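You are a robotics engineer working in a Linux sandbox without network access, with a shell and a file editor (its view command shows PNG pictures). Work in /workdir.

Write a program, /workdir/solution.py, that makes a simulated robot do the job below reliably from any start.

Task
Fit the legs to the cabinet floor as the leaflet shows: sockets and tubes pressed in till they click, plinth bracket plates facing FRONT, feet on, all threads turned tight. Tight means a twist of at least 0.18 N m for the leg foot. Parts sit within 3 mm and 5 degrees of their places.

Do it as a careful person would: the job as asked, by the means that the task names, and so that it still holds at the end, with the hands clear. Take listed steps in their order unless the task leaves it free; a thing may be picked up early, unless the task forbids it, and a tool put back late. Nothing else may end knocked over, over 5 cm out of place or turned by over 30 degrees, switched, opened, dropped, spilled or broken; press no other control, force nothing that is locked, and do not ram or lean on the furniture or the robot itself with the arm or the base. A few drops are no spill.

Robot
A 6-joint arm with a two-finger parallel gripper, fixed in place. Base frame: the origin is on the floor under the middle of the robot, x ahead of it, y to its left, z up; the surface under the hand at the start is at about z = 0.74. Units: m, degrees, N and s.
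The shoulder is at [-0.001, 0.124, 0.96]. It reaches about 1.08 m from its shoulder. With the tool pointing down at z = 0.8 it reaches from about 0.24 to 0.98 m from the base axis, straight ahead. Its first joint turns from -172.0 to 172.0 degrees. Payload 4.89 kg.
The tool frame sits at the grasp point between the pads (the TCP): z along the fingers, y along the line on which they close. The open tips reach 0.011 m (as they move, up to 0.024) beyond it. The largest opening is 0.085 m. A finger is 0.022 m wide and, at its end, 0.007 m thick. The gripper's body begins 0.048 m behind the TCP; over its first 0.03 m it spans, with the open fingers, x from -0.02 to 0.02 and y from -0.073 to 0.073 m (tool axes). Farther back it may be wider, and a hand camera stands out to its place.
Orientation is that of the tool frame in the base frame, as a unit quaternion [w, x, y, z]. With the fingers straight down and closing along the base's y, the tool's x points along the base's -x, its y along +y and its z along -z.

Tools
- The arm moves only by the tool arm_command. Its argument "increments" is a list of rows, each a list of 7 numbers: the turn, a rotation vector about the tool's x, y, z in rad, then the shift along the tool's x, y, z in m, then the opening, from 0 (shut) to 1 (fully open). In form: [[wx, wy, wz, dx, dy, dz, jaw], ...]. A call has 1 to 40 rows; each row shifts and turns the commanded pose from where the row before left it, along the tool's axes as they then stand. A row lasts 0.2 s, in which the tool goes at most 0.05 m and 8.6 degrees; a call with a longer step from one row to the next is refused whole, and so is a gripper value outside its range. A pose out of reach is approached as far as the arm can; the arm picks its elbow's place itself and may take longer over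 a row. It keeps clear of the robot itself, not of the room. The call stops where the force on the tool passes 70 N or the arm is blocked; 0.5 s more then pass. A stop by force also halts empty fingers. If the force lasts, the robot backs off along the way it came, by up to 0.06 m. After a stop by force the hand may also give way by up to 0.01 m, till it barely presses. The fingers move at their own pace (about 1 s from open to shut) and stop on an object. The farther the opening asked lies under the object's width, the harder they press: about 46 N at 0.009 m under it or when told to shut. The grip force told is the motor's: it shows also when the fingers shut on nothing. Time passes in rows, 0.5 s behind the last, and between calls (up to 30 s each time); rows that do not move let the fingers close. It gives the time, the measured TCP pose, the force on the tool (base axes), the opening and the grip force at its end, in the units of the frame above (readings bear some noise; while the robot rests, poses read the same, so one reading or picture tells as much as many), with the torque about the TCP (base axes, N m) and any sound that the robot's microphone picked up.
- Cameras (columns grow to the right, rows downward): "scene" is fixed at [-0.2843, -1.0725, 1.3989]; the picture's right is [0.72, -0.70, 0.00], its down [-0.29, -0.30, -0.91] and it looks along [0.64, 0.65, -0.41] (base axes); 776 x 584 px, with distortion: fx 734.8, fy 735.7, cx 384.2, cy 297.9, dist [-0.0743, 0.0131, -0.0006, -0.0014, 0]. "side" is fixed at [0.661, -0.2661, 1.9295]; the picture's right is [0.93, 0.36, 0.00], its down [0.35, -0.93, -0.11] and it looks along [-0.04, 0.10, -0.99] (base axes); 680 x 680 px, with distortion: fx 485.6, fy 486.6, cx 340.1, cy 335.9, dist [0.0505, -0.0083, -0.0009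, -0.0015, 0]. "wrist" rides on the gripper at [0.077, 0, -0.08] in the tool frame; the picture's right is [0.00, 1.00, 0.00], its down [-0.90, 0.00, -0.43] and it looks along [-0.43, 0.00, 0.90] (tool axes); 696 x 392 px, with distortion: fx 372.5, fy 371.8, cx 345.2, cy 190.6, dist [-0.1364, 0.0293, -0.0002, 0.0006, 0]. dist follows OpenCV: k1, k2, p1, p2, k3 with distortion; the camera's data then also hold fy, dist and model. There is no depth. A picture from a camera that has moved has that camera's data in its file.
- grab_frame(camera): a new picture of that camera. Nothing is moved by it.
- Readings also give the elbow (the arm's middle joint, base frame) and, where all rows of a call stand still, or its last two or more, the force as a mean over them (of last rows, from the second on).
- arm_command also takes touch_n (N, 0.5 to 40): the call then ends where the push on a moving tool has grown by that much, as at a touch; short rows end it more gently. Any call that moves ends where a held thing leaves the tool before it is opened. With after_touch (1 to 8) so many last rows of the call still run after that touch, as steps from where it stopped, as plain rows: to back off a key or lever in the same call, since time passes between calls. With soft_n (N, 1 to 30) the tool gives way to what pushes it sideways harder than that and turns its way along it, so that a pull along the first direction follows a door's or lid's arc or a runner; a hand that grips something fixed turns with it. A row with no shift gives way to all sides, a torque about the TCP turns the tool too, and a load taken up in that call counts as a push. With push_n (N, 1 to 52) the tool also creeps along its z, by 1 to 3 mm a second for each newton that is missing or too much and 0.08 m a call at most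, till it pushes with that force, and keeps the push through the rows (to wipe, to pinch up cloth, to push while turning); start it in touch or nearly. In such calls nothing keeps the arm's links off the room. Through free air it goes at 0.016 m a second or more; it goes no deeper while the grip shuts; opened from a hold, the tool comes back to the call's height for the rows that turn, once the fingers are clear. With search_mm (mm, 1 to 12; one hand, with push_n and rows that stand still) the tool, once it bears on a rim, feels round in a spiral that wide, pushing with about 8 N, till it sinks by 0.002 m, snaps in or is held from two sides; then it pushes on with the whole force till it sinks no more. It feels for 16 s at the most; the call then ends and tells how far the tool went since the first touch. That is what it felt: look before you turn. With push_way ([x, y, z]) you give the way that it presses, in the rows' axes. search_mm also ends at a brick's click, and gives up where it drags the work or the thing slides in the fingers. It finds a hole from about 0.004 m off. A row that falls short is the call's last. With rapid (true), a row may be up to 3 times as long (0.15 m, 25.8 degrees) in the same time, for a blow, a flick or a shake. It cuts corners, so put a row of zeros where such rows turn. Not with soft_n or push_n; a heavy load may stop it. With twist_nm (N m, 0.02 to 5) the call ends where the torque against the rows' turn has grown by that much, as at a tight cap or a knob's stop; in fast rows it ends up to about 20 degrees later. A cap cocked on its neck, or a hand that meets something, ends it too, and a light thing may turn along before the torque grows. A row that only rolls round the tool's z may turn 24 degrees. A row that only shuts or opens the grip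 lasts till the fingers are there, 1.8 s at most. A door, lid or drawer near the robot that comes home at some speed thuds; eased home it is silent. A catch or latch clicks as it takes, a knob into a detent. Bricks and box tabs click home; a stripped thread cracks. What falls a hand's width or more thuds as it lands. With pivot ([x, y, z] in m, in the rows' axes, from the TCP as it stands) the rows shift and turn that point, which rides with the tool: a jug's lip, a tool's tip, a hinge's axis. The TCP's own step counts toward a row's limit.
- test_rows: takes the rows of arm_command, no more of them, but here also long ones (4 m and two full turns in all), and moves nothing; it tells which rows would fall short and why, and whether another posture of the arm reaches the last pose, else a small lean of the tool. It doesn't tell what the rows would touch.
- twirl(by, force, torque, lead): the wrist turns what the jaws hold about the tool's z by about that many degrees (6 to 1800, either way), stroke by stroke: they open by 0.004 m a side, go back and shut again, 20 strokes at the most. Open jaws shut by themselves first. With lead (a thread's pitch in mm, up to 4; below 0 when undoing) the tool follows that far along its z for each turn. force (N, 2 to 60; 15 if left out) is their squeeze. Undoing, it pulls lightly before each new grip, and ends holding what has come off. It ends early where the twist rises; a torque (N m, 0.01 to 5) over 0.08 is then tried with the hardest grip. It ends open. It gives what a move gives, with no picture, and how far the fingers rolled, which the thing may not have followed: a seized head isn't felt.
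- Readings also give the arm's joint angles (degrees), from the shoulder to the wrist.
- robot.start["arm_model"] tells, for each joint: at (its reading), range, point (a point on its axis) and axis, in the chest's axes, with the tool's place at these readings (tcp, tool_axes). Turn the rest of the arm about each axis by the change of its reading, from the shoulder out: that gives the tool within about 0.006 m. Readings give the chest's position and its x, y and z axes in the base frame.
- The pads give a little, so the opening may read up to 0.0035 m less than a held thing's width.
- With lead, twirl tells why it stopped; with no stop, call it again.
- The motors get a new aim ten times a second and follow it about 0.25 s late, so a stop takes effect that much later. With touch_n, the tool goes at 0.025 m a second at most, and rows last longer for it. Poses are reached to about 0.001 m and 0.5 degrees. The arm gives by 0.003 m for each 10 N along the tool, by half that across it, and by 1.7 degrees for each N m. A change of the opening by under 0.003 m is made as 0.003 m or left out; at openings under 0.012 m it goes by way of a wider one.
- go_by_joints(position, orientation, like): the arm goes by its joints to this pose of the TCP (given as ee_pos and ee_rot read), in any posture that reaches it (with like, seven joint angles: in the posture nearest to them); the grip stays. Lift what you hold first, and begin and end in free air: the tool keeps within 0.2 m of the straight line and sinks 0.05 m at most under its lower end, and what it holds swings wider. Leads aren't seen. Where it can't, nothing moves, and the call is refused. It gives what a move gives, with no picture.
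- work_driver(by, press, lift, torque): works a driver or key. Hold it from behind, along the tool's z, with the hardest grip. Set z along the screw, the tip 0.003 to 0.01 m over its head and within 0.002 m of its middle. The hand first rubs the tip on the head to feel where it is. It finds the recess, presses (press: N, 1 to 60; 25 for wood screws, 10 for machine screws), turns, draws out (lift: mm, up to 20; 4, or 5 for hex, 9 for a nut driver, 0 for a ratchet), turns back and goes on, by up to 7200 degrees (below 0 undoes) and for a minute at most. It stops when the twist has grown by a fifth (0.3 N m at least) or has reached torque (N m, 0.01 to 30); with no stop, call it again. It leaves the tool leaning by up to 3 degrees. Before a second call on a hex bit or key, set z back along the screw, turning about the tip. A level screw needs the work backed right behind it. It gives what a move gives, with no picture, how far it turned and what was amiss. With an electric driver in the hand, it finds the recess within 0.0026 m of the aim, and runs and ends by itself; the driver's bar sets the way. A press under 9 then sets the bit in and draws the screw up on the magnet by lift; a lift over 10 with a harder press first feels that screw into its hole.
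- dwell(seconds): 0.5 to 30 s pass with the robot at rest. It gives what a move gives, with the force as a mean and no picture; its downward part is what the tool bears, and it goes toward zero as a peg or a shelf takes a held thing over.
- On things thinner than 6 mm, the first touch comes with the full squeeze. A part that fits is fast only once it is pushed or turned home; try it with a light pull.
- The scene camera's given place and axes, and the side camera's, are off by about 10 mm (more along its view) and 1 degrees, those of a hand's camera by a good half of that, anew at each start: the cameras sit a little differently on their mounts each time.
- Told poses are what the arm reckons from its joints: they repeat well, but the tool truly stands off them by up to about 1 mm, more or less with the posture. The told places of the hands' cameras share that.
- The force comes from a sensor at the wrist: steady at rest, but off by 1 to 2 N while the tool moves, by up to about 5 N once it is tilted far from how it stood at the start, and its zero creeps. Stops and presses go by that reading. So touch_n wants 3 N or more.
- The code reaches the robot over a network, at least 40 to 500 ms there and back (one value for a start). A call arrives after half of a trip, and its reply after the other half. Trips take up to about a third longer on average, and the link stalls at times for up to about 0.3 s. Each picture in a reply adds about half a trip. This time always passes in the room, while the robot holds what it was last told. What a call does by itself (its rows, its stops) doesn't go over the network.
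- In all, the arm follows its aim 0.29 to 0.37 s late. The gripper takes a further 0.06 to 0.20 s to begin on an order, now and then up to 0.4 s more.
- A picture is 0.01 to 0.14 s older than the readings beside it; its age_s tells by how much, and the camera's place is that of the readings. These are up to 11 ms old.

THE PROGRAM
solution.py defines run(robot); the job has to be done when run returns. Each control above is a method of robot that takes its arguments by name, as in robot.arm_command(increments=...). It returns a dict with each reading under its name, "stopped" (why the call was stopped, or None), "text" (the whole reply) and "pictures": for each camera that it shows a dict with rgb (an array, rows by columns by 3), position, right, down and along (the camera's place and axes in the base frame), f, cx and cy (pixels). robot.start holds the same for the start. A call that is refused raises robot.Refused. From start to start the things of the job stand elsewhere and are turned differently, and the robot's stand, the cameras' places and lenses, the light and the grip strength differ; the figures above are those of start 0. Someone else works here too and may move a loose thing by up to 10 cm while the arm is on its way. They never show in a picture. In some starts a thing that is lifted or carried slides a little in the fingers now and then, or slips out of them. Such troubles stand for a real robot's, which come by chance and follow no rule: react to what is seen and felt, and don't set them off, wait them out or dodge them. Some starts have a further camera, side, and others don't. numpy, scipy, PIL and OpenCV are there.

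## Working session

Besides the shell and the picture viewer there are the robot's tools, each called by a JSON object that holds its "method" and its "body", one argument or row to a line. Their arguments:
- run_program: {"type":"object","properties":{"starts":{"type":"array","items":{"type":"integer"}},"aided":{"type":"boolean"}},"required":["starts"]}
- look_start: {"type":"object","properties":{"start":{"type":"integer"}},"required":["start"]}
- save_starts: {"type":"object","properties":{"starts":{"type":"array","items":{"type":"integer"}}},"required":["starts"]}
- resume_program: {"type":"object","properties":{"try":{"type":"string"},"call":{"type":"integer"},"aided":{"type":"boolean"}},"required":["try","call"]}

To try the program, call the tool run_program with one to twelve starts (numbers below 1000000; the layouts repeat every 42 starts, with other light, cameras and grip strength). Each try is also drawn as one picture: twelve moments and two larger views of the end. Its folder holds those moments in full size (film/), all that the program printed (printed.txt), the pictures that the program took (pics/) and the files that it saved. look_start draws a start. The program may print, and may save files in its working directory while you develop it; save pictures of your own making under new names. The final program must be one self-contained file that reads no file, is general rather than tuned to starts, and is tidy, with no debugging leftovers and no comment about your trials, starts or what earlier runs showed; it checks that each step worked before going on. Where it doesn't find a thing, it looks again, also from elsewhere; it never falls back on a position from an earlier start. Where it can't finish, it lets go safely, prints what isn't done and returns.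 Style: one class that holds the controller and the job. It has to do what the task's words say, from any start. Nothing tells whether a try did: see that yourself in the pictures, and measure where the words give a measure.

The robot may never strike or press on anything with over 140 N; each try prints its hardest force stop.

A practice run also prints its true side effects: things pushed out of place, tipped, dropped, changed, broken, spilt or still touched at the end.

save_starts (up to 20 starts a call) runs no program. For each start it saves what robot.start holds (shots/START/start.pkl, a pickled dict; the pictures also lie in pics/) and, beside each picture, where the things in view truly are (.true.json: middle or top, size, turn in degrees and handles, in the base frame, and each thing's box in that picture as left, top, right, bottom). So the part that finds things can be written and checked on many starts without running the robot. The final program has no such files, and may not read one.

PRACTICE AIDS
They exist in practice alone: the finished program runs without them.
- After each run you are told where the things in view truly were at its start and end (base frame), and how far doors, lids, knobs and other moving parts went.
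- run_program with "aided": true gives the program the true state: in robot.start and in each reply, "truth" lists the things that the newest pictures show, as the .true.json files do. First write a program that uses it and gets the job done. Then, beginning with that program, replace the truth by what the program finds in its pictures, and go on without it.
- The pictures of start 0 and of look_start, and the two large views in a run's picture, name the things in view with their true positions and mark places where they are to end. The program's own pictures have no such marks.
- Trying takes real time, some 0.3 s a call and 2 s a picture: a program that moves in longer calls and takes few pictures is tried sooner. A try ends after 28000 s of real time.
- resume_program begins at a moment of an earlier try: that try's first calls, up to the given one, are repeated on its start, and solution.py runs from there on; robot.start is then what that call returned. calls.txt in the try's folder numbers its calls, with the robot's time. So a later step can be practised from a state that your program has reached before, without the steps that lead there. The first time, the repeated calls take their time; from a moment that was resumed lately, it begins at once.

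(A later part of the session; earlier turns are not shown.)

```bash
cd /workdir && cat dev/src/30_move.py dev/src/40_see.py
```

```text
class LegFitter:
    """The controller and the job. A step that goes wrong raises RuntimeError and is tried anew."""

    def __init__(self, robot):
        self.robot, self.state = robot, robot.start
        self.jaw, self.clicked = FULL_OPEN, False
        self.cast, self.mount = np.ones(3, np.float32), np.eye(4)
        self.bench = self.floor = None
        self.leaflet, self.loose, self.fitted = [], [], []
        self.held, self.offered, self.unsure = None, set(), False

    # ------------------------------------------------------------------------------ moving

    @property
    def tool(self):
        w, x, y, z = self.state["ee_rot"]
        return motion([*self.state["ee_pos"], *Rotation.from_quat([x, y, z, w]).as_rotvec()])

    def command(self, rows, **options):
        """Runs the rows and tells whether they ran to their end."""
        rows = [[*map(float, row), float(self.jaw / FULL_OPEN)] for row in rows]
        self.state = self.robot.arm_command(increments=rows, **options)
        heard, stopped = str(self.state.get("heard", "")), self.state["stopped"] or ""
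        self.clicked |= "snap" in heard or "click" in heard
        if self.held and self.state["opening"] < self.held.width - 0.007:
            raise RuntimeError(f"the {self.held.kind} slipped out of the grip")
        if "blocked" in stopped or "limit" in stopped and "snap" not in heard:
            raise RuntimeError("the hand ran into something")
        return not stopped

    def follow(self, poses, **options):
        """Takes the tool through the poses and tells whether it got through."""
        way = [self.tool]
        for pose in poses:
            way += line(way[-1], pose, 0.049, 8.5)
        rows = [np.concatenate(difference(start, end)) for start, end in zip(way, way[1:])]
        return all(self.command(rows[first:first + 40], **options) for first in range(0, len(rows), 40))

    def move(self, pose, step=0.02, within=0.003):
        """Goes straight to the pose through free air, and corrects what is left over."""
        for _ in range(3):
            if gap(self.tool, pose) < within and twist(self.tool, pose) < 500 * within:
                return
            self.follow(line(self.tool, pose, step) + [pose] * 2)
        if gap(self.tool, pose) > 0.005 or twist(self.tool, pose) > 3:
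            raise RuntimeError("the arm did not reach its aim")

    def feel(self, pose, force=5):
        """Goes slowly toward the pose and tells whether the hand met something."""
        return not self.follow(line(self.tool, pose, 0.004), touch_n=force)

    def bear_down(self, forces):
        """Loads the arm's spring to each force in turn, giving way to the side to keep the push straight."""
        for force in forces:
            step = (np.subtract(self.state["wrist_force"], [0, 0, force]) * GIVE) @ self.tool[:3, :3]
            count = int(abs(step[2]) / 0.001) + 1
            self.command([[0, 0, 0, *step / count]] * count + [[0] * 6])

    def set_jaw(self, opening):
        if abs(min(opening, FULL_OPEN) - self.jaw) > 0.001:
            self.jaw = min(opening, FULL_OPEN)
            self.command(np.zeros((1, 6)))

    def obstacles(self, but=None):
        parts = [part for part in self.loose + self.fitted if part is not but]
        return placed(FIXTURES + WALLS, self.bench) + self.leaflet + solids_of(parts)

    def surroundings(self):
        return gathered(self.obstacles() + placed([TOP], self.bench))

    @staticmethod
    def room(things, tips, poses, spare=0.0):
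        """The least clearance of arm, hand and tips over the poses; -1 if one is out of reach."""
        angles = [joints(pose, spare) for pose in poses]
        if any(q is None for q in angles) or np.abs(np.diff(angles, axis=0)).max(initial=0) > 2:
            return -1.0
        least = 1.0
        for pose, q in zip(poses, angles):
            least = min(least, clearance(things, tips, pose))
            if least < -0.004:
                break
            least = min(least, clearance(things, HAND_BALLS, pose), clearance(things, arm_balls(q)))
        return least

    def route(self, goal):
        """A clear way to the goal, up, across and down, or None."""
        things, tips = self.surroundings(), finger_balls(round(self.state["opening"], 3))
        if self.held:
            tips = np.vstack([tips, balls(skin(solids_of([self.held]), 0.008), 0)])

        def ease(pose):
            q = joints(pose, 0.04)
            return -1 if q is None else np.clip(self.room(things, tips, [pose]), 0, 0.02) * ramp(q[2], -0.3, 0.45)

        def climb(way, level):
            """Leads the way up to the level, stepping aside where that gives more room or keeps it in reach."""
            while apply(way[-1], tips[:, :3])[:, 2].min() < level:
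                way.append(shift(z=0.024) @ way[-1])
                if ease(way[-1]) < 0.017:
                    aside = max((shift(*side) @ way[-1] for side in circle(0.018, 0, 8)), key=ease)
                    way[-1] = aside if ease(aside) > 1.15 * ease(way[-1]) + 0.002 else way[-1]
            return joints(way[-1])

        direct = line(self.tool, goal, 0.01, 5)
        if len(direct) < 6 and self.room(things, tips, direct) > 0.003:
            return direct
        up, down, needed = [self.tool], [goal], np.clip(self.room(things, tips, [goal]) - 0.002, -0.004, 0.006)
        for level in TABLE + np.array([0.11, 0.16, 0.2, 0.25, 0.31, 0.38]):
            start, end = climb(up, level), climb(down, level)
            if start is not None and end is not None and self.room(things, tips, down) > needed:
                across = swing(start, end)
                if self.room(things, tips, across) > 0.015:
                    return up[1:] + across + down[-2:0:-1] + [goal]
        return None

    def travel(self, goal):
        for _ in range(2):
            way = self.route(goal)
            if way is None:
                raise RuntimeError("there is no clear way for the arm")
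            if self.follow(way + [goal] * 2):
                return self.move(goal)
        raise RuntimeError("the arm was stopped on its way")

    # ------------------------------------------------------------------------------ seeing

    def prepare(self, picture, mount):
        """The picture with its camera, and with maps of how much each pixel looks like a part."""
        told = shift(*picture["position"])
        told[:3, :3] = np.transpose([picture["right"], picture["down"], picture["along"]])
        rgb = cv2.GaussianBlur(picture["rgb"].astype(np.float32), (0, 0), 0.7) / self.cast
        warmth = np.log((rgb[..., 0] + 12) / (rgb[..., 2] + 12))
        wood = (warmth > 0.2) & (warmth < 0.6)
        red, green, blue = cv2.split(rgb / np.median(rgb[..., 1][wood] if wood.mean() > 0.02 else 0.75 * rgb))
        neutral = ramp(warmth - 0.25 * ramp(green, 0.6, 0.1), 0.28, 0.16)
        orange = ramp((rgb[..., 0] + 12) / (rgb[..., 1] + 12), 1.23, 1.36) * ramp(red, 0.3, 0.45)
        return Record(
            told=told, pose=told @ mount, rgb=picture["rgb"], shade=green, tint=2 * (red - blue),
            focal=np.array([picture["f"], picture.get("fy", picture["f"])]), dist=picture.get("dist", np.zeros(5)),
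            centre=np.array([picture["cx"], picture["cy"]]), hidden=np.zeros(green.shape, np.float32),
            colours={"neutral": neutral, "grey": neutral * ramp(green, 1.2, 1.0),
                     "mid": neutral * ramp(green, 1.2, 1.0) * ramp(green, 0.2, 0.4),
                     "dark": neutral * ramp(green, 0.8, 0.55),
                     "white": ramp(warmth, 0.4, 0.2) * ramp(blue / np.percentile(blue, 97), 0.55, 0.75),
                     "orange": np.maximum(orange, binary_fill_holes(orange > 0.6)),
                     "red": ramp(red / (green + 0.02), 1.3, 1.8) * ramp(green / (blue + 0.02), 1.5, 1.3)})

    def photo(self):
        view = self.prepare(self.robot.grab_frame(camera="wrist")["pictures"]["wrist"], self.mount)
        hand = placed(fingers(self.state["opening"]), view.told @ inverse(CAMERA))
        view.hidden = cover(view, hand, 4).astype(np.float32)
        return view

    @staticmethod
    def spot_floor(view):
        """The bench frame from the white board with its red arrow, or None."""
        cell = 0.005
        x, y = np.mgrid[-0.5:1.3:cell, -1.2:1.2:cell]
        pixels = project(view, np.dstack([x, y, np.full(x.shape, TABLE + FLOOR[2])]))
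        white, red = sample(view.colours["white"], pixels, 0.5), sample(view.colours["red"], pixels)
        patch = np.mgrid[-54:55, -54:55, :1].transpose(1, 2, 3, 0)[:, :, 0] * cell
        best, bench = 0.7, None
        for yaw in range(0, 360, 3):
            u, v, _ = apply(turn("z", -yaw), patch).transpose(2, 0, 1)
            beyond = np.maximum(abs(u) - FLOOR[0] / 2, abs(v) - FLOOR[1] / 2)
            rim, around = (beyond > -0.06) & (beyond < -0.005), (beyond > 0.005) & (beyond < 0.04)
            arrow = np.hypot(u + 0.12, v) < 0.02
            score = (cv2.filter2D(white, -1, rim / rim.sum() - around / around.sum())
                     + np.minimum(cv2.filter2D(red, -1, arrow / arrow.sum()), 0.25))
            if score.max() > best:
                best, bench = score.max(), shift(x.flat[score.argmax()], y.flat[score.argmax()], TABLE) @ turn("z", yaw)
        return bench

    @staticmethod
    def spot_hole(view, near, reach):
        """The middle of the round dark hole in the floor within reach of a point, or None."""
        cell, size = 0.0004, reach + 0.012
        patch = near + np.mgrid[-size:size:cell, -size:size:cell, :1].transpose(1, 2, 3, 0)[:, :, 0]
        shade = sample(view.shade, project(view, patch))
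        around = cv2.morphologyEx(cv2.blur(shade, (7, 7)), cv2.MORPH_CLOSE, np.ones((57, 57), np.uint8))
        _, labels, blobs, _ = cv2.connectedComponentsWithStats((shade < 0.78 * around).astype(np.uint8))
        for label, (_, _, width, height, area) in enumerate(blobs):
            if 0.0145 < width * cell < 0.0185 and abs(width - height) <= 3 and 0.73 < area / (width * height) < 0.85:
                return patch[labels == label].mean(0)
        return None

    def calibrate(self, views):
        """Finds the floor's place and how the hand camera sits on its mount from the four holes."""
        holes = np.c_[HOLES, np.full(4, FLOOR[2])]
        for reach in (0.03, 0.006):
            seen = [(view, hole, self.spot_hole(view, apply(self.bench, hole), reach))
                    for view in views for hole in holes]
            seen = [(view, hole, project(view, spot)) for view, hole, spot in seen if spot is not None]
            if len(seen) < 10:
                return False

            def errors(x):
                bench = self.bench @ motion([*x[6:8], 0, 0, 0, x[8]])
                return np.concatenate([project(view, apply(bench, hole), view.told @ motion(x[:6])) - pixel
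                                       for view, hole, pixel in seen] + [x[:6] * 20])

            result = least_squares(errors, np.zeros(9), loss="soft_l1", f_scale=0.5, x_scale=0.001)
            self.mount = motion(result.x[:6])
            self.bench = self.bench @ motion([*result.x[6:8], 0, 0, 0, result.x[8]])
            for view in views:
                view.pose = view.told @ self.mount
        return np.median(np.abs(result.fun)) < 0.7

    @staticmethod
    def coloured(views, points, colour, least=1.4):
        """How far each group of points has the colour where the views show it, so many times at least."""
        total = count = 0
        for view in views:
            pixels = project(view, points)
            seen = sample(view.hidden, pixels, 1.0) == 0
            total, count = total + (sample(view.colours[colour], pixels) * seen).mean(-1), count + seen.mean(-1)
        return total / np.maximum(count, least)

    def spot_leaflet(self, views):
        """The solids of the leaflet on its stand, found by the lower part of its border, or None."""
        def border(inset):
            sides = [(up, side * (0.21 - inset), 0) for up in np.arange(0.01, 0.09, 0.015) for side in (-1, 1)]
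            return apply(turn("y", -63), sides + [(inset, y, 0) for y in np.linspace(-0.2, 0.2, 12)])

        spots = np.mgrid[0.14:0.32:0.005, -0.25:0.25:0.005, :1].reshape(3, -1).T
        places = apply(self.bench, spots)[:, None, None]
        best, found = 0.5, None
        for yaw in range(-24, 25, 2):
            inside, outside = (
                self.coloured(views, places + apply(turn("z", heading(self.bench) + yaw), border(inset))[:, None],
                              "neutral", 1).mean(1) for inset in (0.007, -0.007))
            score = inside - outside
            if score.max() > best:
                best, found = score.max(), self.bench @ shift(*spots[score.argmax()]) @ turn("z", yaw)
        return None if found is None else placed(LEAFLET, found)

    @staticmethod
    def in_sight(view, points, solids):
        """Which points the view shows, hidden neither by the hand nor by solids just before them."""
        probes = np.vstack([points + step * unit(view.pose[:3, 3] - points) for step in (0.004, 0.012, 0.022, 0.035)])
        free = np.min([distance(solid, probes) for solid in solids], axis=0) > 0
        return free.reshape(4, -1).all(0) & (sample(view.hidden, project(view, points), 1.0) == 0)

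    def fit(self, model, pose, views, slack, reach=0.006, axes=np.eye(4)):
        """Moves the model onto its outline in the views.

        slack: how far it may shift (m) along and turn (degrees) about the axes. Gives the pose
        and the share of the outline that was found in its place.
        """
        basis = np.kron(np.eye(2), axes[:3, :3]) * np.r_[slack[:3], np.radians(slack[3:])]
        views = [view for view in views if cover(view, placed(model.solids, pose)).any()]
        screens = placed(FIXTURES, self.bench) + solids_of(
            [part for part in self.fitted if PARTS[part.kind] is not model and gap(part.pose, pose) < 0.13])
        x, share = np.zeros(6), 0.0
        for scale in (1, 0.7, 0.4, 0.2, 0):
            now = nudged(pose, basis @ x)
            steps = [np.eye(4)] + [nudged(pose, basis @ (x + 0.01 * axis)) @ inverse(now) for axis in np.eye(6)]
            rows, total = np.zeros((0, 7)), 0
            for view in views:
                shapes = [model.solids] + [[disc] for disc, _ in facing(model, now, view) if scale < 0.5]
                lines = [outline(view, placed(shape, now)) for shape in shapes]
                points, normals = map(np.vstack, zip(*lines))
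                pixels = max(2.5, scale * reach * view.focal[0] / np.linalg.norm(now[:3, 3] - view.pose[:3, 3]))
                edges, found = find_edges(view, points, normals, model.rim, len(lines[0][0]), pixels)
                shown = self.in_sight(view, points, screens)
                errors = [((project(view, apply(step, points)) - edges) * normals).sum(1) for step in steps]
                rows, total = np.vstack([rows, np.transpose(errors)[found & shown]]), total + shown.sum()
            if len(rows) < 12:
                return pose, 0.0
            slopes, change = (rows[:, 1:] - rows[:, :1]) * 100, np.zeros(6)
            for width in (16, 8, 4, 2, 1):
                weighted = slopes.T * 0.25 / (1 + ((rows[:, 0] + slopes @ change) / max(width * scale, 0.7)) ** 2)
                change = -np.linalg.solve(weighted @ slopes + np.eye(6), weighted @ rows[:, 0] + x)
            x += change
            share = (np.abs(rows[:, 0] + slopes @ change) < 1.5).sum() / total
        return nudged(pose, basis @ x), share

    def fit_loose(self, part, views):
        """Fits a part that lies about, starting also from other headings if its outline is poorly met."""
        pose, share = self.fit(PARTS[part.kind], part.pose, views, LYING_SLACK)
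        for yaw in (7, -7) if part.kind == "bracket" or 20 < lean(pose) < 160 else ():
            if 0.3 < share < 0.8:
                other = self.fit(PARTS[part.kind], swivelled(part.pose, yaw), views, LYING_SLACK)
                pose, share = max((pose, share), other, key=lambda found: found[1])
        return pose, share

    def locate(self, part, views):
        """The part's pose, flat on its support if the views allow that, and the outline's share."""
        model = PARTS[part.kind]
        pose, share = self.fit_loose(part, views)
        rest = max(model.rests, key=lambda rest: rest[2, :3] @ pose[2, :3])
        righting = np.cross(pose[:3, :3] @ rest[2, :3], [0, 0, 1])
        levels = TABLE + np.r_[resting_height(part.kind, rest) + np.array([0, FLOOR[2], TRAY_TOP]),
                               IN_TRAY.get(part.kind, 1) + TRAY_TOP] - pose[2, 3]
        rise = levels[np.abs(levels).argmin()]
        if np.linalg.norm(righting) < 0.2 and abs(rise) < 0.005:
            flat = self.fit(model, nudged(pose, [0, 0, rise, *righting]), views, FLAT_SLACK, 0.004)
            if flat[1] > share - 0.2:
                return flat
        return pose, share

    @staticmethod
    def likeness(part, view):
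        """The pixels that the part would cover, and how well each of them suits it (0 to 1)."""
        model = PARTS[part.kind]
        label = paint(np.zeros(view.shade.shape, np.uint8), view, placed(model.solids, part.pose))
        for index, (disc, _) in enumerate(facing(model, part.pose, view)):
            paint(label, view, placed([disc], part.pose), index + 2)
        where = np.flatnonzero((label > 0) & (view.hidden == 0))
        low, high = np.array([model.shade] + [shade for _, shade in model.marks])[label.flat[where] - 1].T
        error = np.maximum(low - view.shade.flat[where], view.shade.flat[where] - high)
        return where, view.colours[model.colour].flat[where] * (1 - 0.6 * ramp(error, 0, 0.15))

    def mean_likeness(self, kind, pose, view):
        return np.append(self.likeness(Record(kind=kind, pose=pose), view)[1], 0).mean()

    def guesses(self, views):
        """Parts at rough poses in which they could lie on the bench, going by the colours in the views."""
        low, high = corners(TOP)[[0, -1]]
        grid = np.mgrid[low[0]:high[0]:0.005, low[1]:high[1]:0.005, :1]
        cells, shape = grid.reshape(3, -1).T, grid.shape[1:3]
        for solid in FIXTURES:
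            cells[distance(solid, cells + [0, 0, 0.001]) < 0, 2] = 2 * solid.half[2]
        cells = apply(self.bench, cells)
        found = [Record(kind=kind, pose=self.bench @ shift(x, y, TRAY_TOP + z))
                 for x, y in TRAY_HOLES for kind, z in IN_TRAY.items()]
        found += [Record(kind=part.kind, pose=part.pose) for part in self.loose]
        for kind, leg in self.offered - {(part.kind, part.leg) for part in self.fitted}:
            perch = self.seat(kind, leg) @ shift(z=PARTS[kind].entry - 0.004)
            found += [Record(kind=kind, pose=perch @ turn("z", yaw) @ turn("y", tilt))
                      for tilt, yaw in [(0, 0), (180, 0), *product((15, 35), ANY_TURN[::4])]]
        for kind, model in PARTS.items():
            inner = np.vstack([apply(s.pose, 0.88 * s.points[::6 if s.round else 1]) for s in model.solids])
            near = self.coloured(views, cells[:, None] + [0, 0, 0.015], model.colour).reshape(shape)
            near = cells[cv2.dilate(cv2.blur(near, (3, 3)), np.ones((9, 9), np.uint8)).ravel() > 0.7]
            for rest in model.rests:
                spots = near + [0, 0, resting_height(kind, rest)]
                spots = spots[self.coloured(views, spots[:, None] + circle(0.014, 0, 8), model.colour) > 0.5]
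                yaws = np.array(ANY_TURN if lean(rest) % 180 or kind == "bracket" else [0])
                scores = np.array([self.coloured(views, spots[:, None] + apply(turn("z", yaw) @ rest, inner),
                                                 model.colour) for yaw in yaws])
                while scores.max(initial=0) > 0.62:
                    yaw, spot = np.unravel_index(scores.argmax(), scores.shape)
                    found.append(Record(kind=kind, pose=shift(*spots[spot]) @ turn("z", yaws[yaw]) @ rest))
                    alike = np.abs(wrapped(yaws - yaws[yaw])) < 50
                    scores[np.ix_(alike, np.linalg.norm(spots - spots[spot], axis=1) < 0.02)] = 0
        return found

    def bench_only(self, view):
        """The view with the leaflet and all that lies beyond the bench top left out."""
        tiles = np.mgrid[-1:1:14j, -1:1:20j, 1:2].reshape(3, -1).T * TOP.half
        grid = project(view, apply(self.bench @ TOP.pose, tiles)).reshape(14, 20, 2).clip(-9999, 9999)
        top = np.zeros(view.hidden.shape, np.uint8)
        for i, j in product(range(13), range(19)):
            cv2.fillConvexPoly(top, grid[[i, i + 1, i + 1, i], [j, j, j + 1, j + 1]].astype(np.int32), 1)
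        beyond = (cv2.erode(top, np.ones((7, 7), np.uint8)) == 0) | cover(view, self.leaflet, 5)
        return Record(**{**vars(view), "hidden": np.maximum(view.hidden, beyond)})

    def find_parts(self, views):
        """The loose parts that best explain the views, taken one by one."""
        views = [self.bench_only(view) for view in views]
        explained = [cover(view, solids_of(self.fitted), 2) for view in views]
        guesses = self.guesses(views)
        for guess in guesses:
            guess.pixels, guess.share = [self.likeness(guess, view) for view in views], None

        def gain(guess):
            """The newly explained area, in square millimetres a view, less for a poor outline."""
            total, shown = 0.0, []
            for view, done, (where, suits) in zip(views, explained, guess.pixels):
                area = (1000 * apply(inverse(view.pose), guess.pose[:3, 3])[2] / view.focal[0]) ** 2
                worth = (suits - 0.6) / 0.4
                total += area * np.where(done.flat[where], np.minimum(worth, 0) / 4, worth).sum()
                shown.append(area * len(where))
            return total / max(1.5, sum(shown) / max(*shown, 1.0)) * (1 if guess.share is None else guess.share ** 2)

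        found = []
        while guesses:
            gains = [gain(guess) for guess in guesses]
            guesses = [guesses[i] for i in np.argsort(gains)[::-1] if gains[i] > -200]
            rough = [guess for guess in guesses if gap(guess.pose, guesses[0].pose) < 0.035][:10]
            rough = [guess for guess in rough if guess.share is None]
            for guess in rough:
                guess.pose, guess.share = self.fit_loose(guess, views)
                guess.pixels = [self.likeness(guess, view) for view in views]
            if guesses and not rough:
                best = guesses.pop(0)
                if gain(best) > 300 and best.share > 0.5:
                    found.append(Record(kind=best.kind, pose=best.pose, misses=0, leg=None))
                    explained = [done | cover(view, solids_of([best]), 2) for view, done in zip(views, explained)]
                    guesses = [guess for guess in guesses if gap(guess.pose, best.pose) > 0.028]
        for part in found:
            part.pose = self.right_way_round(part.kind, self.locate(part, views)[0], views)
            points = skin(solids_of([part]), 0.015)
            shown = [1 - sample(view.hidden, project(view, points), 1.0).mean() for view in views]
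            part.views, part.times_seen = list(compress(views, shown)), min(sum(shown), 2.4)
        return found

    def right_way_round(self, kind, pose, views, doubt=0.0):
        """The pose, reversed if the views show a tube's open, ringed end on the other side."""
        if kind != "tube":
            return pose
        reverse, lead = pose @ turn("y", 180), 0.0
        for view in views:
            if abs(unit(view.pose[:3, 3] - pose[:3, 3]) @ pose[:3, 2]) < 0.75:
                lead += self.ring_lead(pose, view)
            else:
                lead += self.mean_likeness(kind, pose, view) - self.mean_likeness(kind, reverse, view)
        return reverse if lead < -doubt else pose

    @staticmethod
    def ring_lead(pose, view):
        """How much plainer the two rings show at the tube's top than at its other end."""
        rim, eye = circle(0.017, 0, 72), apply(inverse(pose), view.pose[:3, 3])
        near_side = rim[rim[:, :2] @ eye[:2] > 0.012 * np.hypot(*eye[:2])]
        bands = np.outer([1, -1], np.arange(0.031, 0.0455, 0.0004))[..., None, None] * [0, 0, 1] + near_side
        pixels = project(view, apply(pose, bands))
        if sample(view.hidden, pixels, 1.0).any():
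            return 0.0
        shade = np.log(sample(view.shade, pixels).mean(2) + 0.05)
        level = np.minimum(np.maximum.accumulate(shade, 1), np.maximum.accumulate(shade[:, ::-1], 1)[:, ::-1])
        return (level - shade).mean(1) @ [1, -1]

    def shows(self, view, part):
        """How well the view agrees with the part lying where it is thought to, or None if hidden."""
        where, suits = self.likeness(part, view)
        nearer = [other for other in self.loose + self.fitted
                  if gap(other.pose, view.pose) < gap(part.pose, view.pose) - 0.001]
        suits = suits[~cover(view, solids_of(nearer) + self.leaflet).flat[where]]
        return suits.mean() if len(suits) * (gap(view.pose, part.pose) / view.focal[0]) ** 2 > 0.0006 else None
```

```bash
cd /workdir && cat dev/src/45_look.py dev/src/50_plan.py dev/src/60_handle.py
```

```text
    # ----------------------------------------------------------------------------- looking

    def look(self, eye, target, spin=0):
        """A picture of the target from near the eye (bench frame), as a list: empty if out of reach."""
        eye, target, things = apply(self.bench, eye), apply(self.bench, target), self.surroundings()
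        for pull, more in product((0, 0.04, -0.04, 0.08, -0.08, 0.14, 0.2, 0.3), (0, 20, -20, 180, 90, -90)):
            camera = shift(*eye + pull * inward(eye))
            along = unit(target - camera[:3, 3])
            right = unit(np.cross((self.bench @ turn("z", spin + more))[:3, 0], along))
            camera[:3, :3] = np.c_[right, np.cross(along, right), along]
            tool = camera @ inverse(CAMERA)
            if self.room(things, finger_balls(FULL_OPEN), [tool], 0.1) > 0.02 and self.route(tool):
                self.travel(tool)
                self.set_jaw(FULL_OPEN)
                return [self.photo()]
        return []

    def sightings(self):
        """Rough bench frames: from the fixed cameras, then places all round the robot to look at."""
        for camera in self.robot.start["pictures"]:
            picture = self.robot.grab_frame(camera=camera)["pictures"][camera]
            yield self.spot_floor(self.prepare(picture, np.eye(4)))
        for pan in (0, 45, -45):
            yield turn("z", pan) @ shift(0.65, 0, TABLE)

    def adopt(self, bench):
        """Takes the bench frame for good, leaving room for a leaflet that has not been seen yet."""
        if bench is not None:
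            self.bench, self.leaflet = bench, placed([box((0.2, 0.46), (-0.32, 0.32), (0, 0.27))], bench)
        return bench is not None

    def find_bench(self):
        for bench in self.sightings():
            views = self.look((-0.08, 0, 0.55), (0.02, 0, 0)) if self.adopt(bench) else []
            if not views or not self.adopt(self.spot_floor(views[0])):
                continue
            spots = project(views[0], apply(self.bench, circle(0.06, FLOOR[2])))
            white = np.array([np.median(sample(channel, spots)) for channel in cv2.split(views[0].rgb)])
            self.cast = np.float32(white / white[1])
            for eye, spin in (((0, 0), -135), ((-0.1, 0.1), -45), ((-0.1, -0.1), 45), ((0, 0), 135)):
                views += self.look((*eye, 0.46), (0, 0, 0), spin)
            for side in (1, -1):
                views += self.look((-0.08, -0.135 - 0.07 * side, 0.2), (*HOLES[3], FLOOR[2]), 90 * side)
            if self.calibrate(views):
                self.floor = self.bench @ shift(z=FLOOR[2])
                self.leaflet = self.spot_leaflet(views[1:5]) or self.leaflet
                return
        raise RuntimeError("the cabinet floor was not found")

    def belied(self, part, views, least):
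        """Whether a view shows that the part does not lie where it is thought to."""
        return any(agrees is not None and agrees < least for agrees in (self.shows(view, part) for view in views))

    def take_stock(self, views):
        """Renews what is known of the loose parts, as far as the views show their places."""
        found = self.find_parts(views) if views else []
        for part in self.loose:
            same = [new for new in found if gap(new.pose, part.pose) < 0.03]
            for new in same:
                new.misses = part.misses
            best = max((new.times_seen for new in same), default=0)
            if best < 0.75 * part.times_seen and not self.belied(part, views, 0.75):
                found = [new for new in found if gap(new.pose, part.pose) >= 0.03] + [part]
        self.loose = found

    def sweep(self):
        """Looks over the whole bench."""
        self.take_stock([view for y in np.linspace(-0.5, 0.5, 8)
                         for view in self.look((0, 0.9 * y, 0.45), (0.02, y, 0), 90 * np.sign(y))])
        self.unsure = False

    def look_around(self, place):
        """Looks at a place from three sides."""
        target = apply(inverse(self.bench), place[:3, 3]) * [1, 1, 0]
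        self.take_stock([view for spin in (-75, 0, 75)
                         for view in self.look(target + apply(turn("z", spin), (-0.09, 0, 0.36)), target, spin)])

    def confirm(self, part):
        """Measures the part from close by; tells whether it and its neighbours lie as was thought."""
        view = self.photo()
        if any(gap(other.pose, part.pose) < 0.2 and self.belied(other, [view], 0.3) for other in self.loose):
            return False
        pose, _ = self.locate(part, part.views + [view])
        _, share = self.fit(PARTS[part.kind], pose, [view], np.array(LYING_SLACK) / 20, 0.001)
        pose = self.right_way_round(part.kind, pose, [view], 0.01)
        unchanged = gap(pose, part.pose) < 0.005 and lean(inverse(pose) @ part.pose) < 8
        part.pose = pose
        return unchanged and share > 0.6 and not self.belied(part, [view], 1.05 - share / 2)

    def track_floor(self, view):
        """Follows the floor within the play that its cleats leave it."""
        parts = solids_of(self.fitted + self.loose) + (placed(solids_of([self.held]), self.tool) if self.held else [])
        view = Record(**{**vars(view), "hidden": np.maximum(view.hidden, cover(view, parts, 6))})
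        floor, share = self.fit(FLOOR_TOP, self.floor, [view], (0.001, 0.001, 0.00001, 0.01, 0.01, 0.3), 0.004)
        if share > 0.6:
            for part in self.fitted:
                part.pose = floor @ inverse(self.floor) @ part.pose
            self.floor = floor

    def measure_held(self, view):
        """Measures how the part sits in the fingers."""
        held, tool, best = self.held, self.tool, (0.4, None)
        pinch = shift(z=tip_reach(held.width) - 0.01)
        slack = (0.006, 0.001, 0.004, 0.5, 3, 8 if held.kind == "bracket" else 0.5)
        for tilt, slid in product((0, 12, -12, 25, -25, 45, -45), (0, 0.008, 0.017, 0.026)):
            start = tool @ pinch @ turn("y", tilt) @ inverse(pinch) @ held.pose @ shift(z=-slid)
            for reach in (0.003, 0.006):
                pose, share = self.fit(PARTS[held.kind], start, [view], slack, reach, tool)
                score = share * self.mean_likeness(held.kind, pose, view) - 0.002 * twist(pose, tool @ held.pose)
                best = max(best, (score, pose), key=lambda found: found[0])
            if best[0] > 0.68:
                break
        if best[1] is None:
            raise RuntimeError(f"the {held.kind} does not sit in the fingers as it was taken")
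        held.pose = inverse(tool) @ best[1]

    # ---------------------------------------------------------------------------- planning

    def seat(self, kind, leg):
        return self.floor @ shift(*HOLES[leg], PARTS[kind].seat)

    def best_grasp(self, part, aim, admit, skew=0):
        """The best grasp of the part, or None.

        aim: how the part is to stand afterward. admit(grip, width) gives the further cost of a
        grip, or None where it is of no use. skew: how far the closing jaws are to swivel the part.
        """
        poses, widths, costs = grips(part.kind)
        start = swivelled(part.pose if part.kind == "bracket" else levelled(part.pose), skew)
        tools = start @ poses
        tilts = np.degrees(np.arccos(-np.array([tools[:, 2, 2], (aim @ poses)[:, 2, 2]]).clip(-1, 1)))
        costs = costs + ((tilts / 45) ** 2).sum(0) + (tools[:, 2, 1] / 0.4) ** 2 + 100 * (tilts.max(0) > 66)
        costs += 2 * ramp(np.abs(unit((poses @ CAMERA)[:, :3, 3])[:, 2]), 0.9, 0.97) * (part.kind == "foot")
        costs += abs(skew) / 5 * ramp(np.abs((poses @ shift(z=0.012))[:, 2, 3]), 0.012, 0.034)
        around, top = gathered(self.obstacles(part)), gathered(placed([TOP], self.bench))
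        lying, gripped = (gathered(placed(PARTS[part.kind].solids, pose)) for pose in (part.pose, start))
        best = Record(cost=50)
        for index in np.argsort(costs):
            tool, width = tools[index], widths[index]
            if costs[index] >= best.cost:
                break
            q, shut = joints(tool, 0.07), finger_balls(width + 0.004)
            if q is None or min(clearance(top, shut, tool) - 0.0005, clearance(gripped, shut, tool)) < 0.0012:
                continue
            if self.room(around, shut, [tool, shift(z=LIFT * (part.leg is None)) @ tool], 0.07) < 0.001:
                continue
            way = [tool @ shift(z=-back) for back in (0, 0.01, 0.025, 0.045, STAND_OFF)]
            free, play = max((min(play, self.room(around, finger_balls(width + 2 * play), way, 0.07)), play)
                             for play in ((0.025,) if skew else (0.009, 0.0055, 0.003)))
            if free < 0.001:
                continue
            cost = (costs[index] + 4 * ramp(free, 0.009, 0) ** 2 + 2 * ramp(clearance(top, shut, tool), 0.004, 0.001)
                    + 0.03 * abs(q[5]) + 2 * ramp(min(q[2], joints(way[-1])[2]), 0.6, 0.2))
            tips = finger_balls(width + 2 * play)
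            if cost >= best.cost or min(self.room(solids, tips, way) for solids in (lying, top)) < 0.001:
                continue
            further = admit(poses[index], width)
            if further is not None and cost + further < best.cost and self.route(way[-1]):
                best = Record(part=part, grip=poses[index], reach=inverse(part.pose) @ tool, width=width,
                              opening=width + 2 * play, cost=cost + further, free=free)
        return best if best.cost < 50 else None

    def setting(self, kind, grip, width, place, things):
        """The best pose of the part at the place, turned about the upright, and its cost; or None."""
        tips, options = finger_balls(width + RELEASE), []
        spare, needed = (0.04, -0.001) if self.held else (0.12, 0.002)
        for yaw in range(0, 360, 10):
            pose = swivelled(place, yaw)
            q = joints(pose @ grip, spare)
            if q is not None:
                strain = 0.03 * abs(q[5]) + 0.1 * abs(q[2] - 1.5) + 0.1 * abs(q[4] - 1.57)
                strain += 0.4 * bool(self.held and twist(self.tool, pose @ grip) > 6)
                options.append((strain + (0.6 + abs(wrapped(yaw)) / 200) * (kind == "bracket" and yaw > 0), pose))
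        best = Record(cost=50)
        for cost, pose in sorted(options, key=lambda option: option[0]):
            if cost >= best.cost - 0.3:
                break
            tool = pose @ grip
            way = [tool, tool @ shift(z=-0.025), tool @ shift(z=-0.05), shift(z=PARTS[kind].entry + HOVER) @ tool]
            if self.room(things, tips, way, spare) > needed:
                cost += 2 * ramp(self.room(things, HAND_BALLS, [tool]), 0.015, 0)
                best = min(best, Record(cost=cost, pose=pose), key=lambda option: option.cost)
        return best if best.cost < 50 else None

    def plan_move(self, part, place, skew=0):
        """The best grasp that takes the part to the place in one go, or None."""
        things, known = gathered(self.obstacles(part) + placed([TOP], self.bench)), {}

        def admit(grip, width):
            alike = tuple(grip[2 if lean(place) < 1 and part.kind != "bracket" else slice(3)].round(4).flat)
            if alike not in known:
                known[alike] = self.setting(part.kind, grip, width, place, things)
            return known[alike] and known[alike].cost

        return self.best_grasp(part, place, admit, skew)

    def lay_bys(self, kind):
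        """The poses in which a part may be put down on a clear spot within easy reach."""
        spots = apply(self.bench, np.mgrid[-0.34:0.3:0.02, -0.54:0.55:0.02, :1].reshape(3, -1).T)
        low, high = (np.min([distance(solid, spots + [0, 0, z]) for solid in self.obstacles()], 0) for z in (0.01, 0.3))
        away = np.abs(np.hypot(*(spots - SHOULDER).T[:2]) - 0.58)
        spot = shift(*spots[np.argmax(np.minimum(low, 0.12) + 0.5 * np.minimum(high, 0.3) - 0.2 * away)])
        return [spot @ shift(z=resting_height(kind, rest)) @ rest for rest in PARTS[kind].relays]

    def plan_fetch(self, kind, place):
        """The best grasp of a loose part of the kind, for the place or else for a lay-by; or None."""
        parts, best = [part for part in self.loose if part.kind == kind], Record(cost=50)
        ways = [(0, place, 0)] + [(4 + lean(pose) / 60, pose, 0) for pose in self.lay_bys(kind)]
        if kind == "tube":
            ways += [(cost + abs(skew) / 10, pose, skew) for cost, pose, _ in ways for skew in (20, -20, 40, -40)]
        for (cost, pose, skew), part in product(sorted(ways, key=lambda way: way[0]), parts):
            in_the_way = (np.abs(apply(inverse(self.bench), part.pose[:3, 3]))[:2] < FLOOR[:2] / 2).all()
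            cost += 2 * part.misses - 10 * in_the_way
            grasp = cost < best.cost and (not skew or 60 < lean(part.pose) < 120) and self.plan_move(part, pose, skew)
            if grasp and grasp.cost + cost < best.cost:
                best, grasp.cost = grasp, grasp.cost + cost
        return best if best.cost < 50 else None

    # ---------------------------------------------------------------------------- handling

    def searches(self):
        """Ever wider looks for a part, one after each yield."""
        if not self.unsure:
            yield
        yield self.sweep()
        for x, y in product((0.24, -0.22, 0), (0.42, -0.42, 0)):
            yield self.look_around(self.bench @ shift(x, y))

    def take(self, kind, place):
        """Picks up a loose part of the kind."""
        for _ in range(6):
            grasp = next(filter(None, (self.plan_fetch(kind, place) for _ in self.searches())), None)
            if grasp is None:
                raise RuntimeError(f"no {kind} was found that the hand can take")
            part = grasp.part
            self.set_jaw(min(self.jaw, grasp.opening))
            self.travel(part.pose @ grasp.reach @ shift(z=-STAND_OFF))
            self.set_jaw(grasp.opening)
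            part.misses += 1
            if self.confirm(part):
                self.pinch(part.pose @ grasp.reach, grasp.width)
                self.loose = [other for other in self.loose if other is not part]
                self.held = Record(kind=kind, pose=inverse(grasp.grip), width=grasp.width)
                return self.move(shift(z=LIFT) @ self.tool, 0.008)
            part.times_seen = 0
            self.look_around(part.pose)
        raise RuntimeError(f"the {kind} is never where it was seen")

    def pinch(self, tool, width):
        """Takes the open hand to the pose and shuts it on something of that width."""
        opening = self.jaw
        if self.feel(tool, 6) and gap(self.tool, tool) > 0.003:
            self.move(tool @ shift(z=-STAND_OFF))
            raise RuntimeError("the fingers met something on their way to a part")
        self.set_jaw(0)
        if abs(self.state["opening"] + 0.001 - width) > 0.004:
            self.command(np.zeros((3, 6)))
        if abs(self.state["opening"] + 0.001 - width) > 0.004:
            self.set_jaw(opening)
            self.move(tool @ shift(z=-STAND_OFF))
            raise RuntimeError("the fingers missed the part")

    def let_go(self, back=0.05):
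        self.held = None
        self.set_jaw(self.state["opening"] + RELEASE + 0.001)
        self.move(self.tool @ shift(z=-back), 0.01)

    def hover(self, place):
        """Holds the part over a place (floor frame); gives the tool pose that sets it there, or None."""
        held = self.held
        for measured in range(5):
            setting = self.setting(held.kind, inverse(held.pose), held.width, self.floor @ place, self.surroundings())
            if setting is None:
                return None
            aim = setting.pose @ inverse(held.pose)
            above = shift(z=PARTS[held.kind].entry + HOVER) @ aim
            if measured and gap(self.tool, above) < 0.005 and twist(self.tool, above) < 5:
                self.move(above, within=0.002)
                return aim
            self.travel(above)
            view = self.photo()
            self.measure_held(view)
            self.track_floor(view)
        raise RuntimeError(f"the {held.kind} keeps shifting in the fingers")

    def insert(self, leg):
        """Sets the held part loosely into its place; tells whether its grip allowed that."""
        kind = self.held.kind
        model = PARTS[kind]
        for _ in range(4):
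            aim = self.hover(shift(*HOLES[leg], model.seat + model.loose))
            if aim is None:
                return False
            self.offered.add((kind, leg))
            self.clicked = False
            stuck = aim[2, 3] + (model.entry - model.loose) / 3
            for force in (5, 8, 14):
                if self.tool[2, 3] > aim[2, 3] + 0.0015:
                    self.feel(shift(z=-0.002) @ aim, force)
            push = dict(push_n=12, push_way=(-self.tool[2, :3]).tolist())
            for search in (False, True, False):
                if self.tool[2, 3] > stuck and search:
                    self.command(np.zeros((2, 6)), search_mm=4, **push)
                elif self.tool[2, 3] > stuck:
                    part = self.tool @ self.held.pose
                    wiggle = 6 * np.sin(np.radians(ANY_TURN))
                    self.follow([swivelled(part, yaw) @ inverse(self.held.pose) for yaw in wiggle], **push)
            if self.tool[2, 3] < stuck:
                self.let_go()
                return True
            self.move(shift(z=HOVER) @ self.tool)
        return False

    def lay_by(self):
        """Puts the held part down on a clear spot, to be taken anew."""
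        for place in self.lay_bys(self.held.kind):
            aim = self.hover(inverse(self.floor) @ place)
            if aim is not None:
                self.feel(shift(z=-0.001) @ aim, 4)
                self.let_go()
                return self.look_around(place)
        raise RuntimeError(f"the {self.held.kind} cannot be put down as it is held")

    def empty_hand(self):
        """Sets down whatever is still in the fingers, by touch, and opens them."""
        if self.held and self.state["opening"] > 0.002:
            self.held.width = 0
            above = self.upright(shift(*self.lay_bys(self.held.kind)[0][:2, 3], TABLE + 0.14))
            if self.route(above):
                self.travel(above)
            self.feel(shift(z=TABLE - self.tool[2, 3]) @ self.tool, 4)
        if self.jaw == 0:
            self.let_go()
```

```bash
cd /workdir && cat dev/src/70_job.py dev/src/80_run.py dev/src/90_debug.py
```

```text
    # ----------------------------------------------------------------------------- the job

    @staticmethod
    def upright(place, roll=0):
        """The tool pointing straight down at the place, with the last joint at about roll."""
        x, y, _ = place[:3, 3] - SHOULDER
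        pan = np.degrees(np.arctan2(y, x) - np.arcsin(SIDE_STEP / np.hypot(x, y)))
        return shift(*place[:3, 3]) @ turn("z", pan) @ DOWN @ turn("z", roll)

    def entered(self, part, leg):
        """Whether the part stands in its place on the leg, home or not."""
        off = inverse(self.seat(part.kind, leg)) @ part.pose
        return np.hypot(*off[:2, 3]) < 0.005 and abs(off[2, 3]) < PARTS[part.kind].entry - 0.003 and lean(off) < 12

    def inspect(self, kind, leg):
        """Looks at the leg; gives its part of that kind if it stands there, else None."""
        model = PARTS[kind]
        part = Record(kind=kind, pose=self.seat(kind, leg) @ shift(z=model.loose), leg=leg)
        self.fitted = [other for other in self.fitted if (other.kind, other.leg) != (kind, leg)] + [part]
        if kind == "bracket":
            target = np.r_[HOLES[leg], FLOOR[2] + model.seat]
            views = [view for spin in (-40, 40)
                     for view in self.look(target + apply(turn("z", spin), (-0.13, 0, 0.2)), target, spin)]
            starts = [shift(z=z) @ turn("z", yaw) for z in (0, 0.02, 0.04, 0.06) for yaw in ANY_TURN]
        else:
            self.travel(self.upright(part.pose @ shift(z=model.top + 0.06)))
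            views = [self.photo()]
            starts = [shift(z=z) for z in np.arange(0, model.entry - 0.003, 0.006)]
        for view in views:
            self.track_floor(view)
        share = 0
        for start in starts:
            if share < 0.9:
                found = self.fit(model, self.seat(kind, leg) @ start, views, (0.002, 0.002, 0.003, 2, 2, 15))
                part.pose, share = max(found, (part.pose, share), key=lambda option: option[1])
        part.pose = self.right_way_round(kind, part.pose, views)
        if self.entered(part, leg) and share > 0.5 and any((self.shows(view, part) or 0) > 0.65 for view in views):
            return part
        self.fitted.pop()
        self.look_around(part.pose)
        for part in self.loose:
            if part.kind == kind and self.entered(part, leg):
                self.loose, part.leg = [other for other in self.loose if other is not part], leg
                self.fitted.append(part)
                return part
        self.offered.discard((kind, leg))
        self.unsure = True
        return None

    def bring(self, kind, leg):
        """Sees to it that a part of the kind stands on the leg, and gives it."""
        for _ in range(5):
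            part = (kind, leg) in self.offered and self.inspect(kind, leg)
            if part:
                return part
            self.take(kind, self.seat(kind, leg) @ shift(z=PARTS[kind].loose))
            if not self.insert(leg):
                self.lay_by()
        raise RuntimeError(f"the {kind} does not go into its place")

    def press_in(self, kind, leg):
        """Presses a socket home by its flange, or a tube with the palm."""
        part = self.bring(kind, leg)
        _, width, _, _ = PARTS[kind].holds[0]
        reach = tip_reach(width) - 0.0035 if kind == "socket" else PARTS[kind].top - PALM
        home = self.upright(self.seat(kind, leg) @ shift(z=reach))
        self.set_jaw(0.062)
        if kind == "socket":
            self.pinch(self.upright(part.pose @ shift(z=reach + 0.001)), width)
        else:
            self.move(shift(z=0.025) @ home, 0.01)
            self.feel(shift(z=-0.005) @ home, 4)
        self.bear_down((14, 23, 32, 41, 50, 54))
        height = self.tool[2, 3] - home[2, 3]
        self.bear_down((20, 3))
        self.let_go(0.09)
        part.pose = self.seat(kind, leg)
        if not self.clicked or height > 0.003:
            raise RuntimeError(f"the {kind} did not click home")

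    def fit_bracket(self, leg):
        """Has a bracket on the leg with its plate facing FRONT."""
        for _ in range(4):
            part = self.bring("bracket", leg)
            seat = self.seat("bracket", leg)
            error = wrapped(heading(part.pose) - heading(seat))
            if abs(error) < 3 and part.pose[2, 3] < seat[2, 3] + 0.0025:
                return
            start = shift(z=max(0, part.pose[2, 3] - seat[2, 3])) @ seat
            stages = [start @ turn("z", error - step) for step in np.linspace(0, np.clip(error, -90, 90), 16)]
            part.pose, things = stages[0], gathered(self.obstacles(part))

            def admit(grip, width):
                room = self.room(things, finger_balls(width + RELEASE), [stage @ grip for stage in stages[::3]], 0.07)
                return 3 * (width < 0.05) if room > 0.001 else None

            grasp = self.best_grasp(part, seat, admit)
            if grasp is None:
                break
            self.travel(part.pose @ grasp.reach @ shift(z=-STAND_OFF))
            self.set_jaw(grasp.opening)
            self.pinch(part.pose @ grasp.reach, grasp.width)
            self.follow([stage @ inverse(part.pose) @ self.tool for stage in stages])
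            if start[2, 3] > seat[2, 3] + 0.002:
                self.feel(seat @ inverse(start) @ self.tool, 10)
            self.let_go()
        raise RuntimeError("the bracket cannot be turned to face FRONT")

    def twisted(self, degrees, pace, **options):
        """Turns the tool down the thread, pace degrees a row; tells whether it ended at the torque asked for."""
        rows = [[0, 0, np.radians(pace), 0, 0, PITCH * pace / 360]] * int(degrees / pace)
        return not self.command(rows, **options) and "torque" in self.state["stopped"]

    def screw_on(self, leg):
        """Sets a foot on the leg and turns it down until it meets the tube."""
        part, seat = self.bring("foot", leg), self.seat("foot", leg)
        _, width, _, _ = PARTS["foot"].holds[0]
        for _ in range(10):
            self.set_jaw(width + 0.016)
            grip = self.upright(shift(z=part.pose[2, 3] - seat[2, 3] + 0.026) @ seat, -160)
            self.travel(shift(z=0.03) @ grip)
            self.pinch(grip, width)
            stopped = self.twisted(320, 8, twist_nm=0.08, push_n=10)
            self.let_go(0.03)
            part = self.inspect("foot", leg)
            if not part:
                raise RuntimeError("the foot is off its leg")
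            if stopped and part.pose[2, 3] < seat[2, 3] + 0.0035:
                return
        raise RuntimeError("the foot does not run down its thread")

    def wring(self, leg, degrees, torque):
        """Turns the foot slowly with the fingertips, bearing down so that the socket does not turn along.

        Tells whether the torque was reached with the foot down in its place.
        """
        home = self.upright(self.seat("foot", leg) @ shift(z=PARTS["foot"].top + tip_reach(TIP_SPREAD)), -30)
        self.travel(shift(z=0.015) @ home)
        self.set_jaw(TIP_SPREAD)
        if not self.feel(shift(z=-0.005) @ home, 4):
            raise RuntimeError("the fingertips did not find the foot")
        self.bear_down((16, 32, 48, 50))
        stopped = self.twisted(degrees, 1.5, twist_nm=torque)
        height = self.tool[2, 3] - home[2, 3]
        self.bear_down((3,))
        self.move(shift(z=0.03) @ self.tool)
        return stopped and abs(height) < 0.003

    def tighten(self, leg):
        """Turns the foot till it is tight, and makes sure with a second, firmer turn."""
        if not any(self.wring(leg, 60, TIGHT) and self.wring(leg, 24, FIRM) for _ in range(8)):
            raise RuntimeError("the foot does not come tight")

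    def attempt(self, name, step, *details):
        """Tries a step until it is done, a few times at most; tells whether it is."""
        for _ in range(8):
            try:
                self.empty_hand()
                step(*details)
                return True
            except (RuntimeError, self.robot.Refused) as trouble:
                print(f"{name}: {trouble}")
                self.unsure = True
        return False

    def withdraw(self):
        if self.bench is not None:
            self.travel(self.upright(self.bench @ shift(-0.2, 0, 0.35)))
        self.set_jaw(FULL_OPEN)

    def run(self):
        legs = dict(enumerate(("rear left", "rear right", "front left", "front right")))
        steps = [("finding the floor", self.find_bench), ("finding the parts", self.sweep)]
        steps += [(f"{legs[leg]} {kind}", self.press_in, kind, leg) for kind in ("socket", "tube") for leg in legs]
        steps += [(f"{legs[leg]} bracket", self.fit_bracket, leg) for leg in FRONT_LEGS]
        steps += [(f"{legs[leg]} foot", self.screw_on, leg) for leg in legs]
        steps += [(f"tightening the {legs[leg]} foot", self.tighten, leg) for leg in legs]
        steps += [(f"checking the {legs[leg]} bracket", self.fit_bracket, leg) for leg in FRONT_LEGS]
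        while steps and self.attempt(*steps[0]):
            steps.pop(0)
        self.attempt("withdrawing", self.withdraw)
        print("Not done: " + ", ".join(step[0] for step in steps) if steps else "All four legs are fitted.")


def run(robot):
    LegFitter(robot).run()


import time, pickle, traceback
class Spy:
    def __init__(s, robot):
        s.r, s.start, s.Refused, s.truth, s.n, s.pics, s.calls = robot, robot.start, robot.Refused, [], 0, [], 0
        s.log = open('log.txt', 'w'); s.br = {}
    def say(s, *a): print(*a, file=s.log, flush=True)
    def note(s, o):
        s.truth = o.get('truth', s.truth); s.calls += 1
        for t in s.truth:
            if 'bracket' in t['name'] and abs(t['centre'][2] - .794) < .002:
                c = np.array(t['centre'][:2]); k = next((k for k in s.br if np.hypot(*(c - k)) < .05), tuple(c))
                if abs(wrapped(t['yaw'] - s.br.get(k, 999))) > 4: s.say('BRACKET', s.calls, t['centre'], s.br.get(k), '->', t['yaw']); s.br[k] = t['yaw']
    def arm_command(s, **k):
        o = s.r.arm_command(**k); s.note(o)
        s.say('   .', s.calls, 't%.0f' % o['clock'], len(k['increments']), {a: np.round(b, 2).tolist() for a, b in k.items() if a != 'increments'} or '', o['ee_pos'], 'F', o['wrist_force'], 'M', o['moment'], 'o', o['opening'], o['finger_force'], o.get('heard', ''), (o['stopped'] or '')[:70], 'REACH' if 'reach' in o['text'] else '')
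        if WATCH: s.note(s.r.grab_frame(camera='scene'))
        return o
    def grab_frame(s, camera):
        o = s.r.grab_frame(camera=camera); s.note(o)
        return o
mm = lambda v: (np.asarray(v) * 1e3).round(1).tolist()
class Debug(LegFitter):
    def err(s, kind, pose):
        T = [t for t in s.robot.truth if kind in t['name']]
        if not T: return ''
        c = pose[:3, 3] - (.0055 * pose[:3, 0] if kind == 'bracket' else 0) - [0, 0, .009 * (kind == 'floor')]
        t = min(T, key=lambda t: np.linalg.norm(c - t['centre']))
        return 'ERR %s tilt %.0f/%s' % (mm(c - t['centre']), lean(pose), t['tilt']) + (' yaw %.1f' % wrapped(heading(pose) - t['yaw'] - 90) if kind in ('bracket', 'floor') else '')
    def photo(s):
        s.view = super().photo(); s.view.call = s.robot.calls; return s.view
    def shot(s, tag, view=None):
        view = view or s.view
        im = (255 * (view.rgb[:, :, ::-1].clip(0, 255) / 255) ** .7).astype(np.uint8).copy()
        items = [(solids_of([p]), (0, 255, 0)) for p in s.loose] + [(solids_of([p]), (255, 255, 0)) for p in s.fitted] + [(s.leaflet[:1], (0, 0, 255)), (placed(FLOOR_TOP.solids, s.floor), (255, 0, 0))]
        if s.held: items.append((placed(solids_of([s.held]), s.tool), (0, 0, 255)))
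        for solids, col in items:
            if apply(inverse(view.pose), solids[0].pose[:3, 3])[2] < .04: continue
            for u in project(view, outline(view, solids)[0]).round().astype(int):
                if 0 <= u[0] < im.shape[1] and 0 <= u[1] < im.shape[0]: im[u[1], u[0]] = col
        cv2.imwrite('d%04d_%s.jpg' % (view.call, tag), im, [1, 93])
    def calibrate(s, views):
        ok = super().calibrate(views); s.robot.say('calib', ok, mm(s.mount[:3, 3]), s.err('floor', s.bench @ shift(z=.018))); return ok
    def take_stock(s, views):
        t = time.time(); super().take_stock(views)
        s.robot.say('stock', len(views), len(s.leaflet), '%.0fs' % (time.time() - t), ' '.join('%s%d(%d,%d)%d' % (p.kind[0], lean(p.pose), *(apply(inverse(s.bench), p.pose[:3, 3])[:2] * 1e3), p.times_seen * 10) for p in sorted(s.loose, key=lambda p: p.kind)))
        for v in views: s.shot('stock', v)
    def plan_fetch(s, kind, place):
        t = time.time(); g = super().plan_fetch(kind, place)
        s.robot.say('plan', kind, '%.0fs' % (time.time() - t), g and 'lean %d cost %.1f tilt %d/%d free %.1f w%d o%d' % (lean(g.part.pose), g.cost, 180 - lean(g.part.pose @ g.reach), 180 - lean(g.grip), g.free * 1e3, g.width * 1e3, g.opening * 1e3))
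        if not g: s.dump('noplan')
        return g
    def confirm(s, part):
        old = part.pose; ok = super().confirm(part); s.shot('confirm')
        s.robot.say('confirm', ok, mm(part.pose[:3, 3] - old[:3, 3]), '%.0f' % twist(old, part.pose), 'shows %.2f' % (s.shows(s.view, part) or -1), s.err(part.kind, part.pose)); return ok
    def fit(s, *a, **k):
        r = super().fit(*a, **k); s.shares = (getattr(s, 'shares', []) + [round(float(r[1]), 2)])[-30:]; return r
    def measure_held(s, view):
        old = s.held.pose; s.shares = []
        try: super().measure_held(view)
        finally:
            s.shot('held'); s.robot.say('held', s.held.kind, mm(s.held.pose[:3, 3] - old[:3, 3]), '%.1f' % twist(old, s.held.pose), s.shares, 'like %.2f' % s.likeness(Record(kind=s.held.kind, pose=s.tool @ s.held.pose), view)[1].mean(), s.err(s.held.kind, s.tool @ s.held.pose))
    def track_floor(s, view):
        super().track_floor(view); d = inverse(s.bench) @ s.floor
        s.robot.say('floor', mm(d[:2, 3]), '%.2f' % heading(d), s.shares[-1], s.err('floor', s.floor))
    def inspect(s, kind, leg):
        s.shares = []; p = super().inspect(kind, leg); s.shot('inspect'); d = p and inverse(s.seat(kind, leg)) @ p.pose
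        s.robot.say('inspect', kind, leg, max(s.shares[1:], default=0), p and '%s lean %.1f yaw %.1f shows %.2f %s' % (mm(d[:3, 3]), lean(d), heading(d), s.shows(s.view, p) or 0, s.err(kind, p.pose)), s.yaws(leg) if kind == 'foot' else ''); return p
    def yaws(s, leg):
        return [(t['name'][4:8], t['centre'][2], t['yaw'], t['tilt']) for t in s.robot.truth if np.hypot(*(s.seat('foot', leg)[:2, 3] - t['centre'][:2])) < .015]
    def tighten(s, leg):
        super().tighten(leg); s.robot.say('tight', s.yaws(leg))
    def dump(s, tag):
        d = {k: v for k, v in vars(s).items() if k not in ('robot', 'view', 'state', 'skip')}
        for k in ('loose', 'fitted'): d[k] = [Record(**{**vars(p), 'views': []}) for p in d[k]]
        pickle.dump(d, open('s%04d_%s.pkl' % (s.robot.calls, tag), 'wb'))
    def attempt(s, name, step, *a):
        if s.skip:
            if name != s.skip: return True
            s.skip = None
        s.robot.say('=====', name, 'call', s.robot.calls); s.name = name; s.dump('step')
        def logged(*a):
            try: step(*a)
            except Exception as e:
                s.robot.say('TROUBLE', e, [f.name for f in traceback.extract_tb(e.__traceback__)][1:]); raise
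        return super().attempt(name, logged, *a)
RESUME = WATCH = None
def run(robot):
    t = time.time(); d = Debug(Spy(robot)); d.skip = None
    if RESUME:
        import base64; vars(d).update(pickle.loads(base64.b64decode(RESUME))); d.skip = d.name
    d.run(); print('real %d s, clock %d, calls %d' % (time.time() - t, d.state['clock'], d.robot.calls))
```

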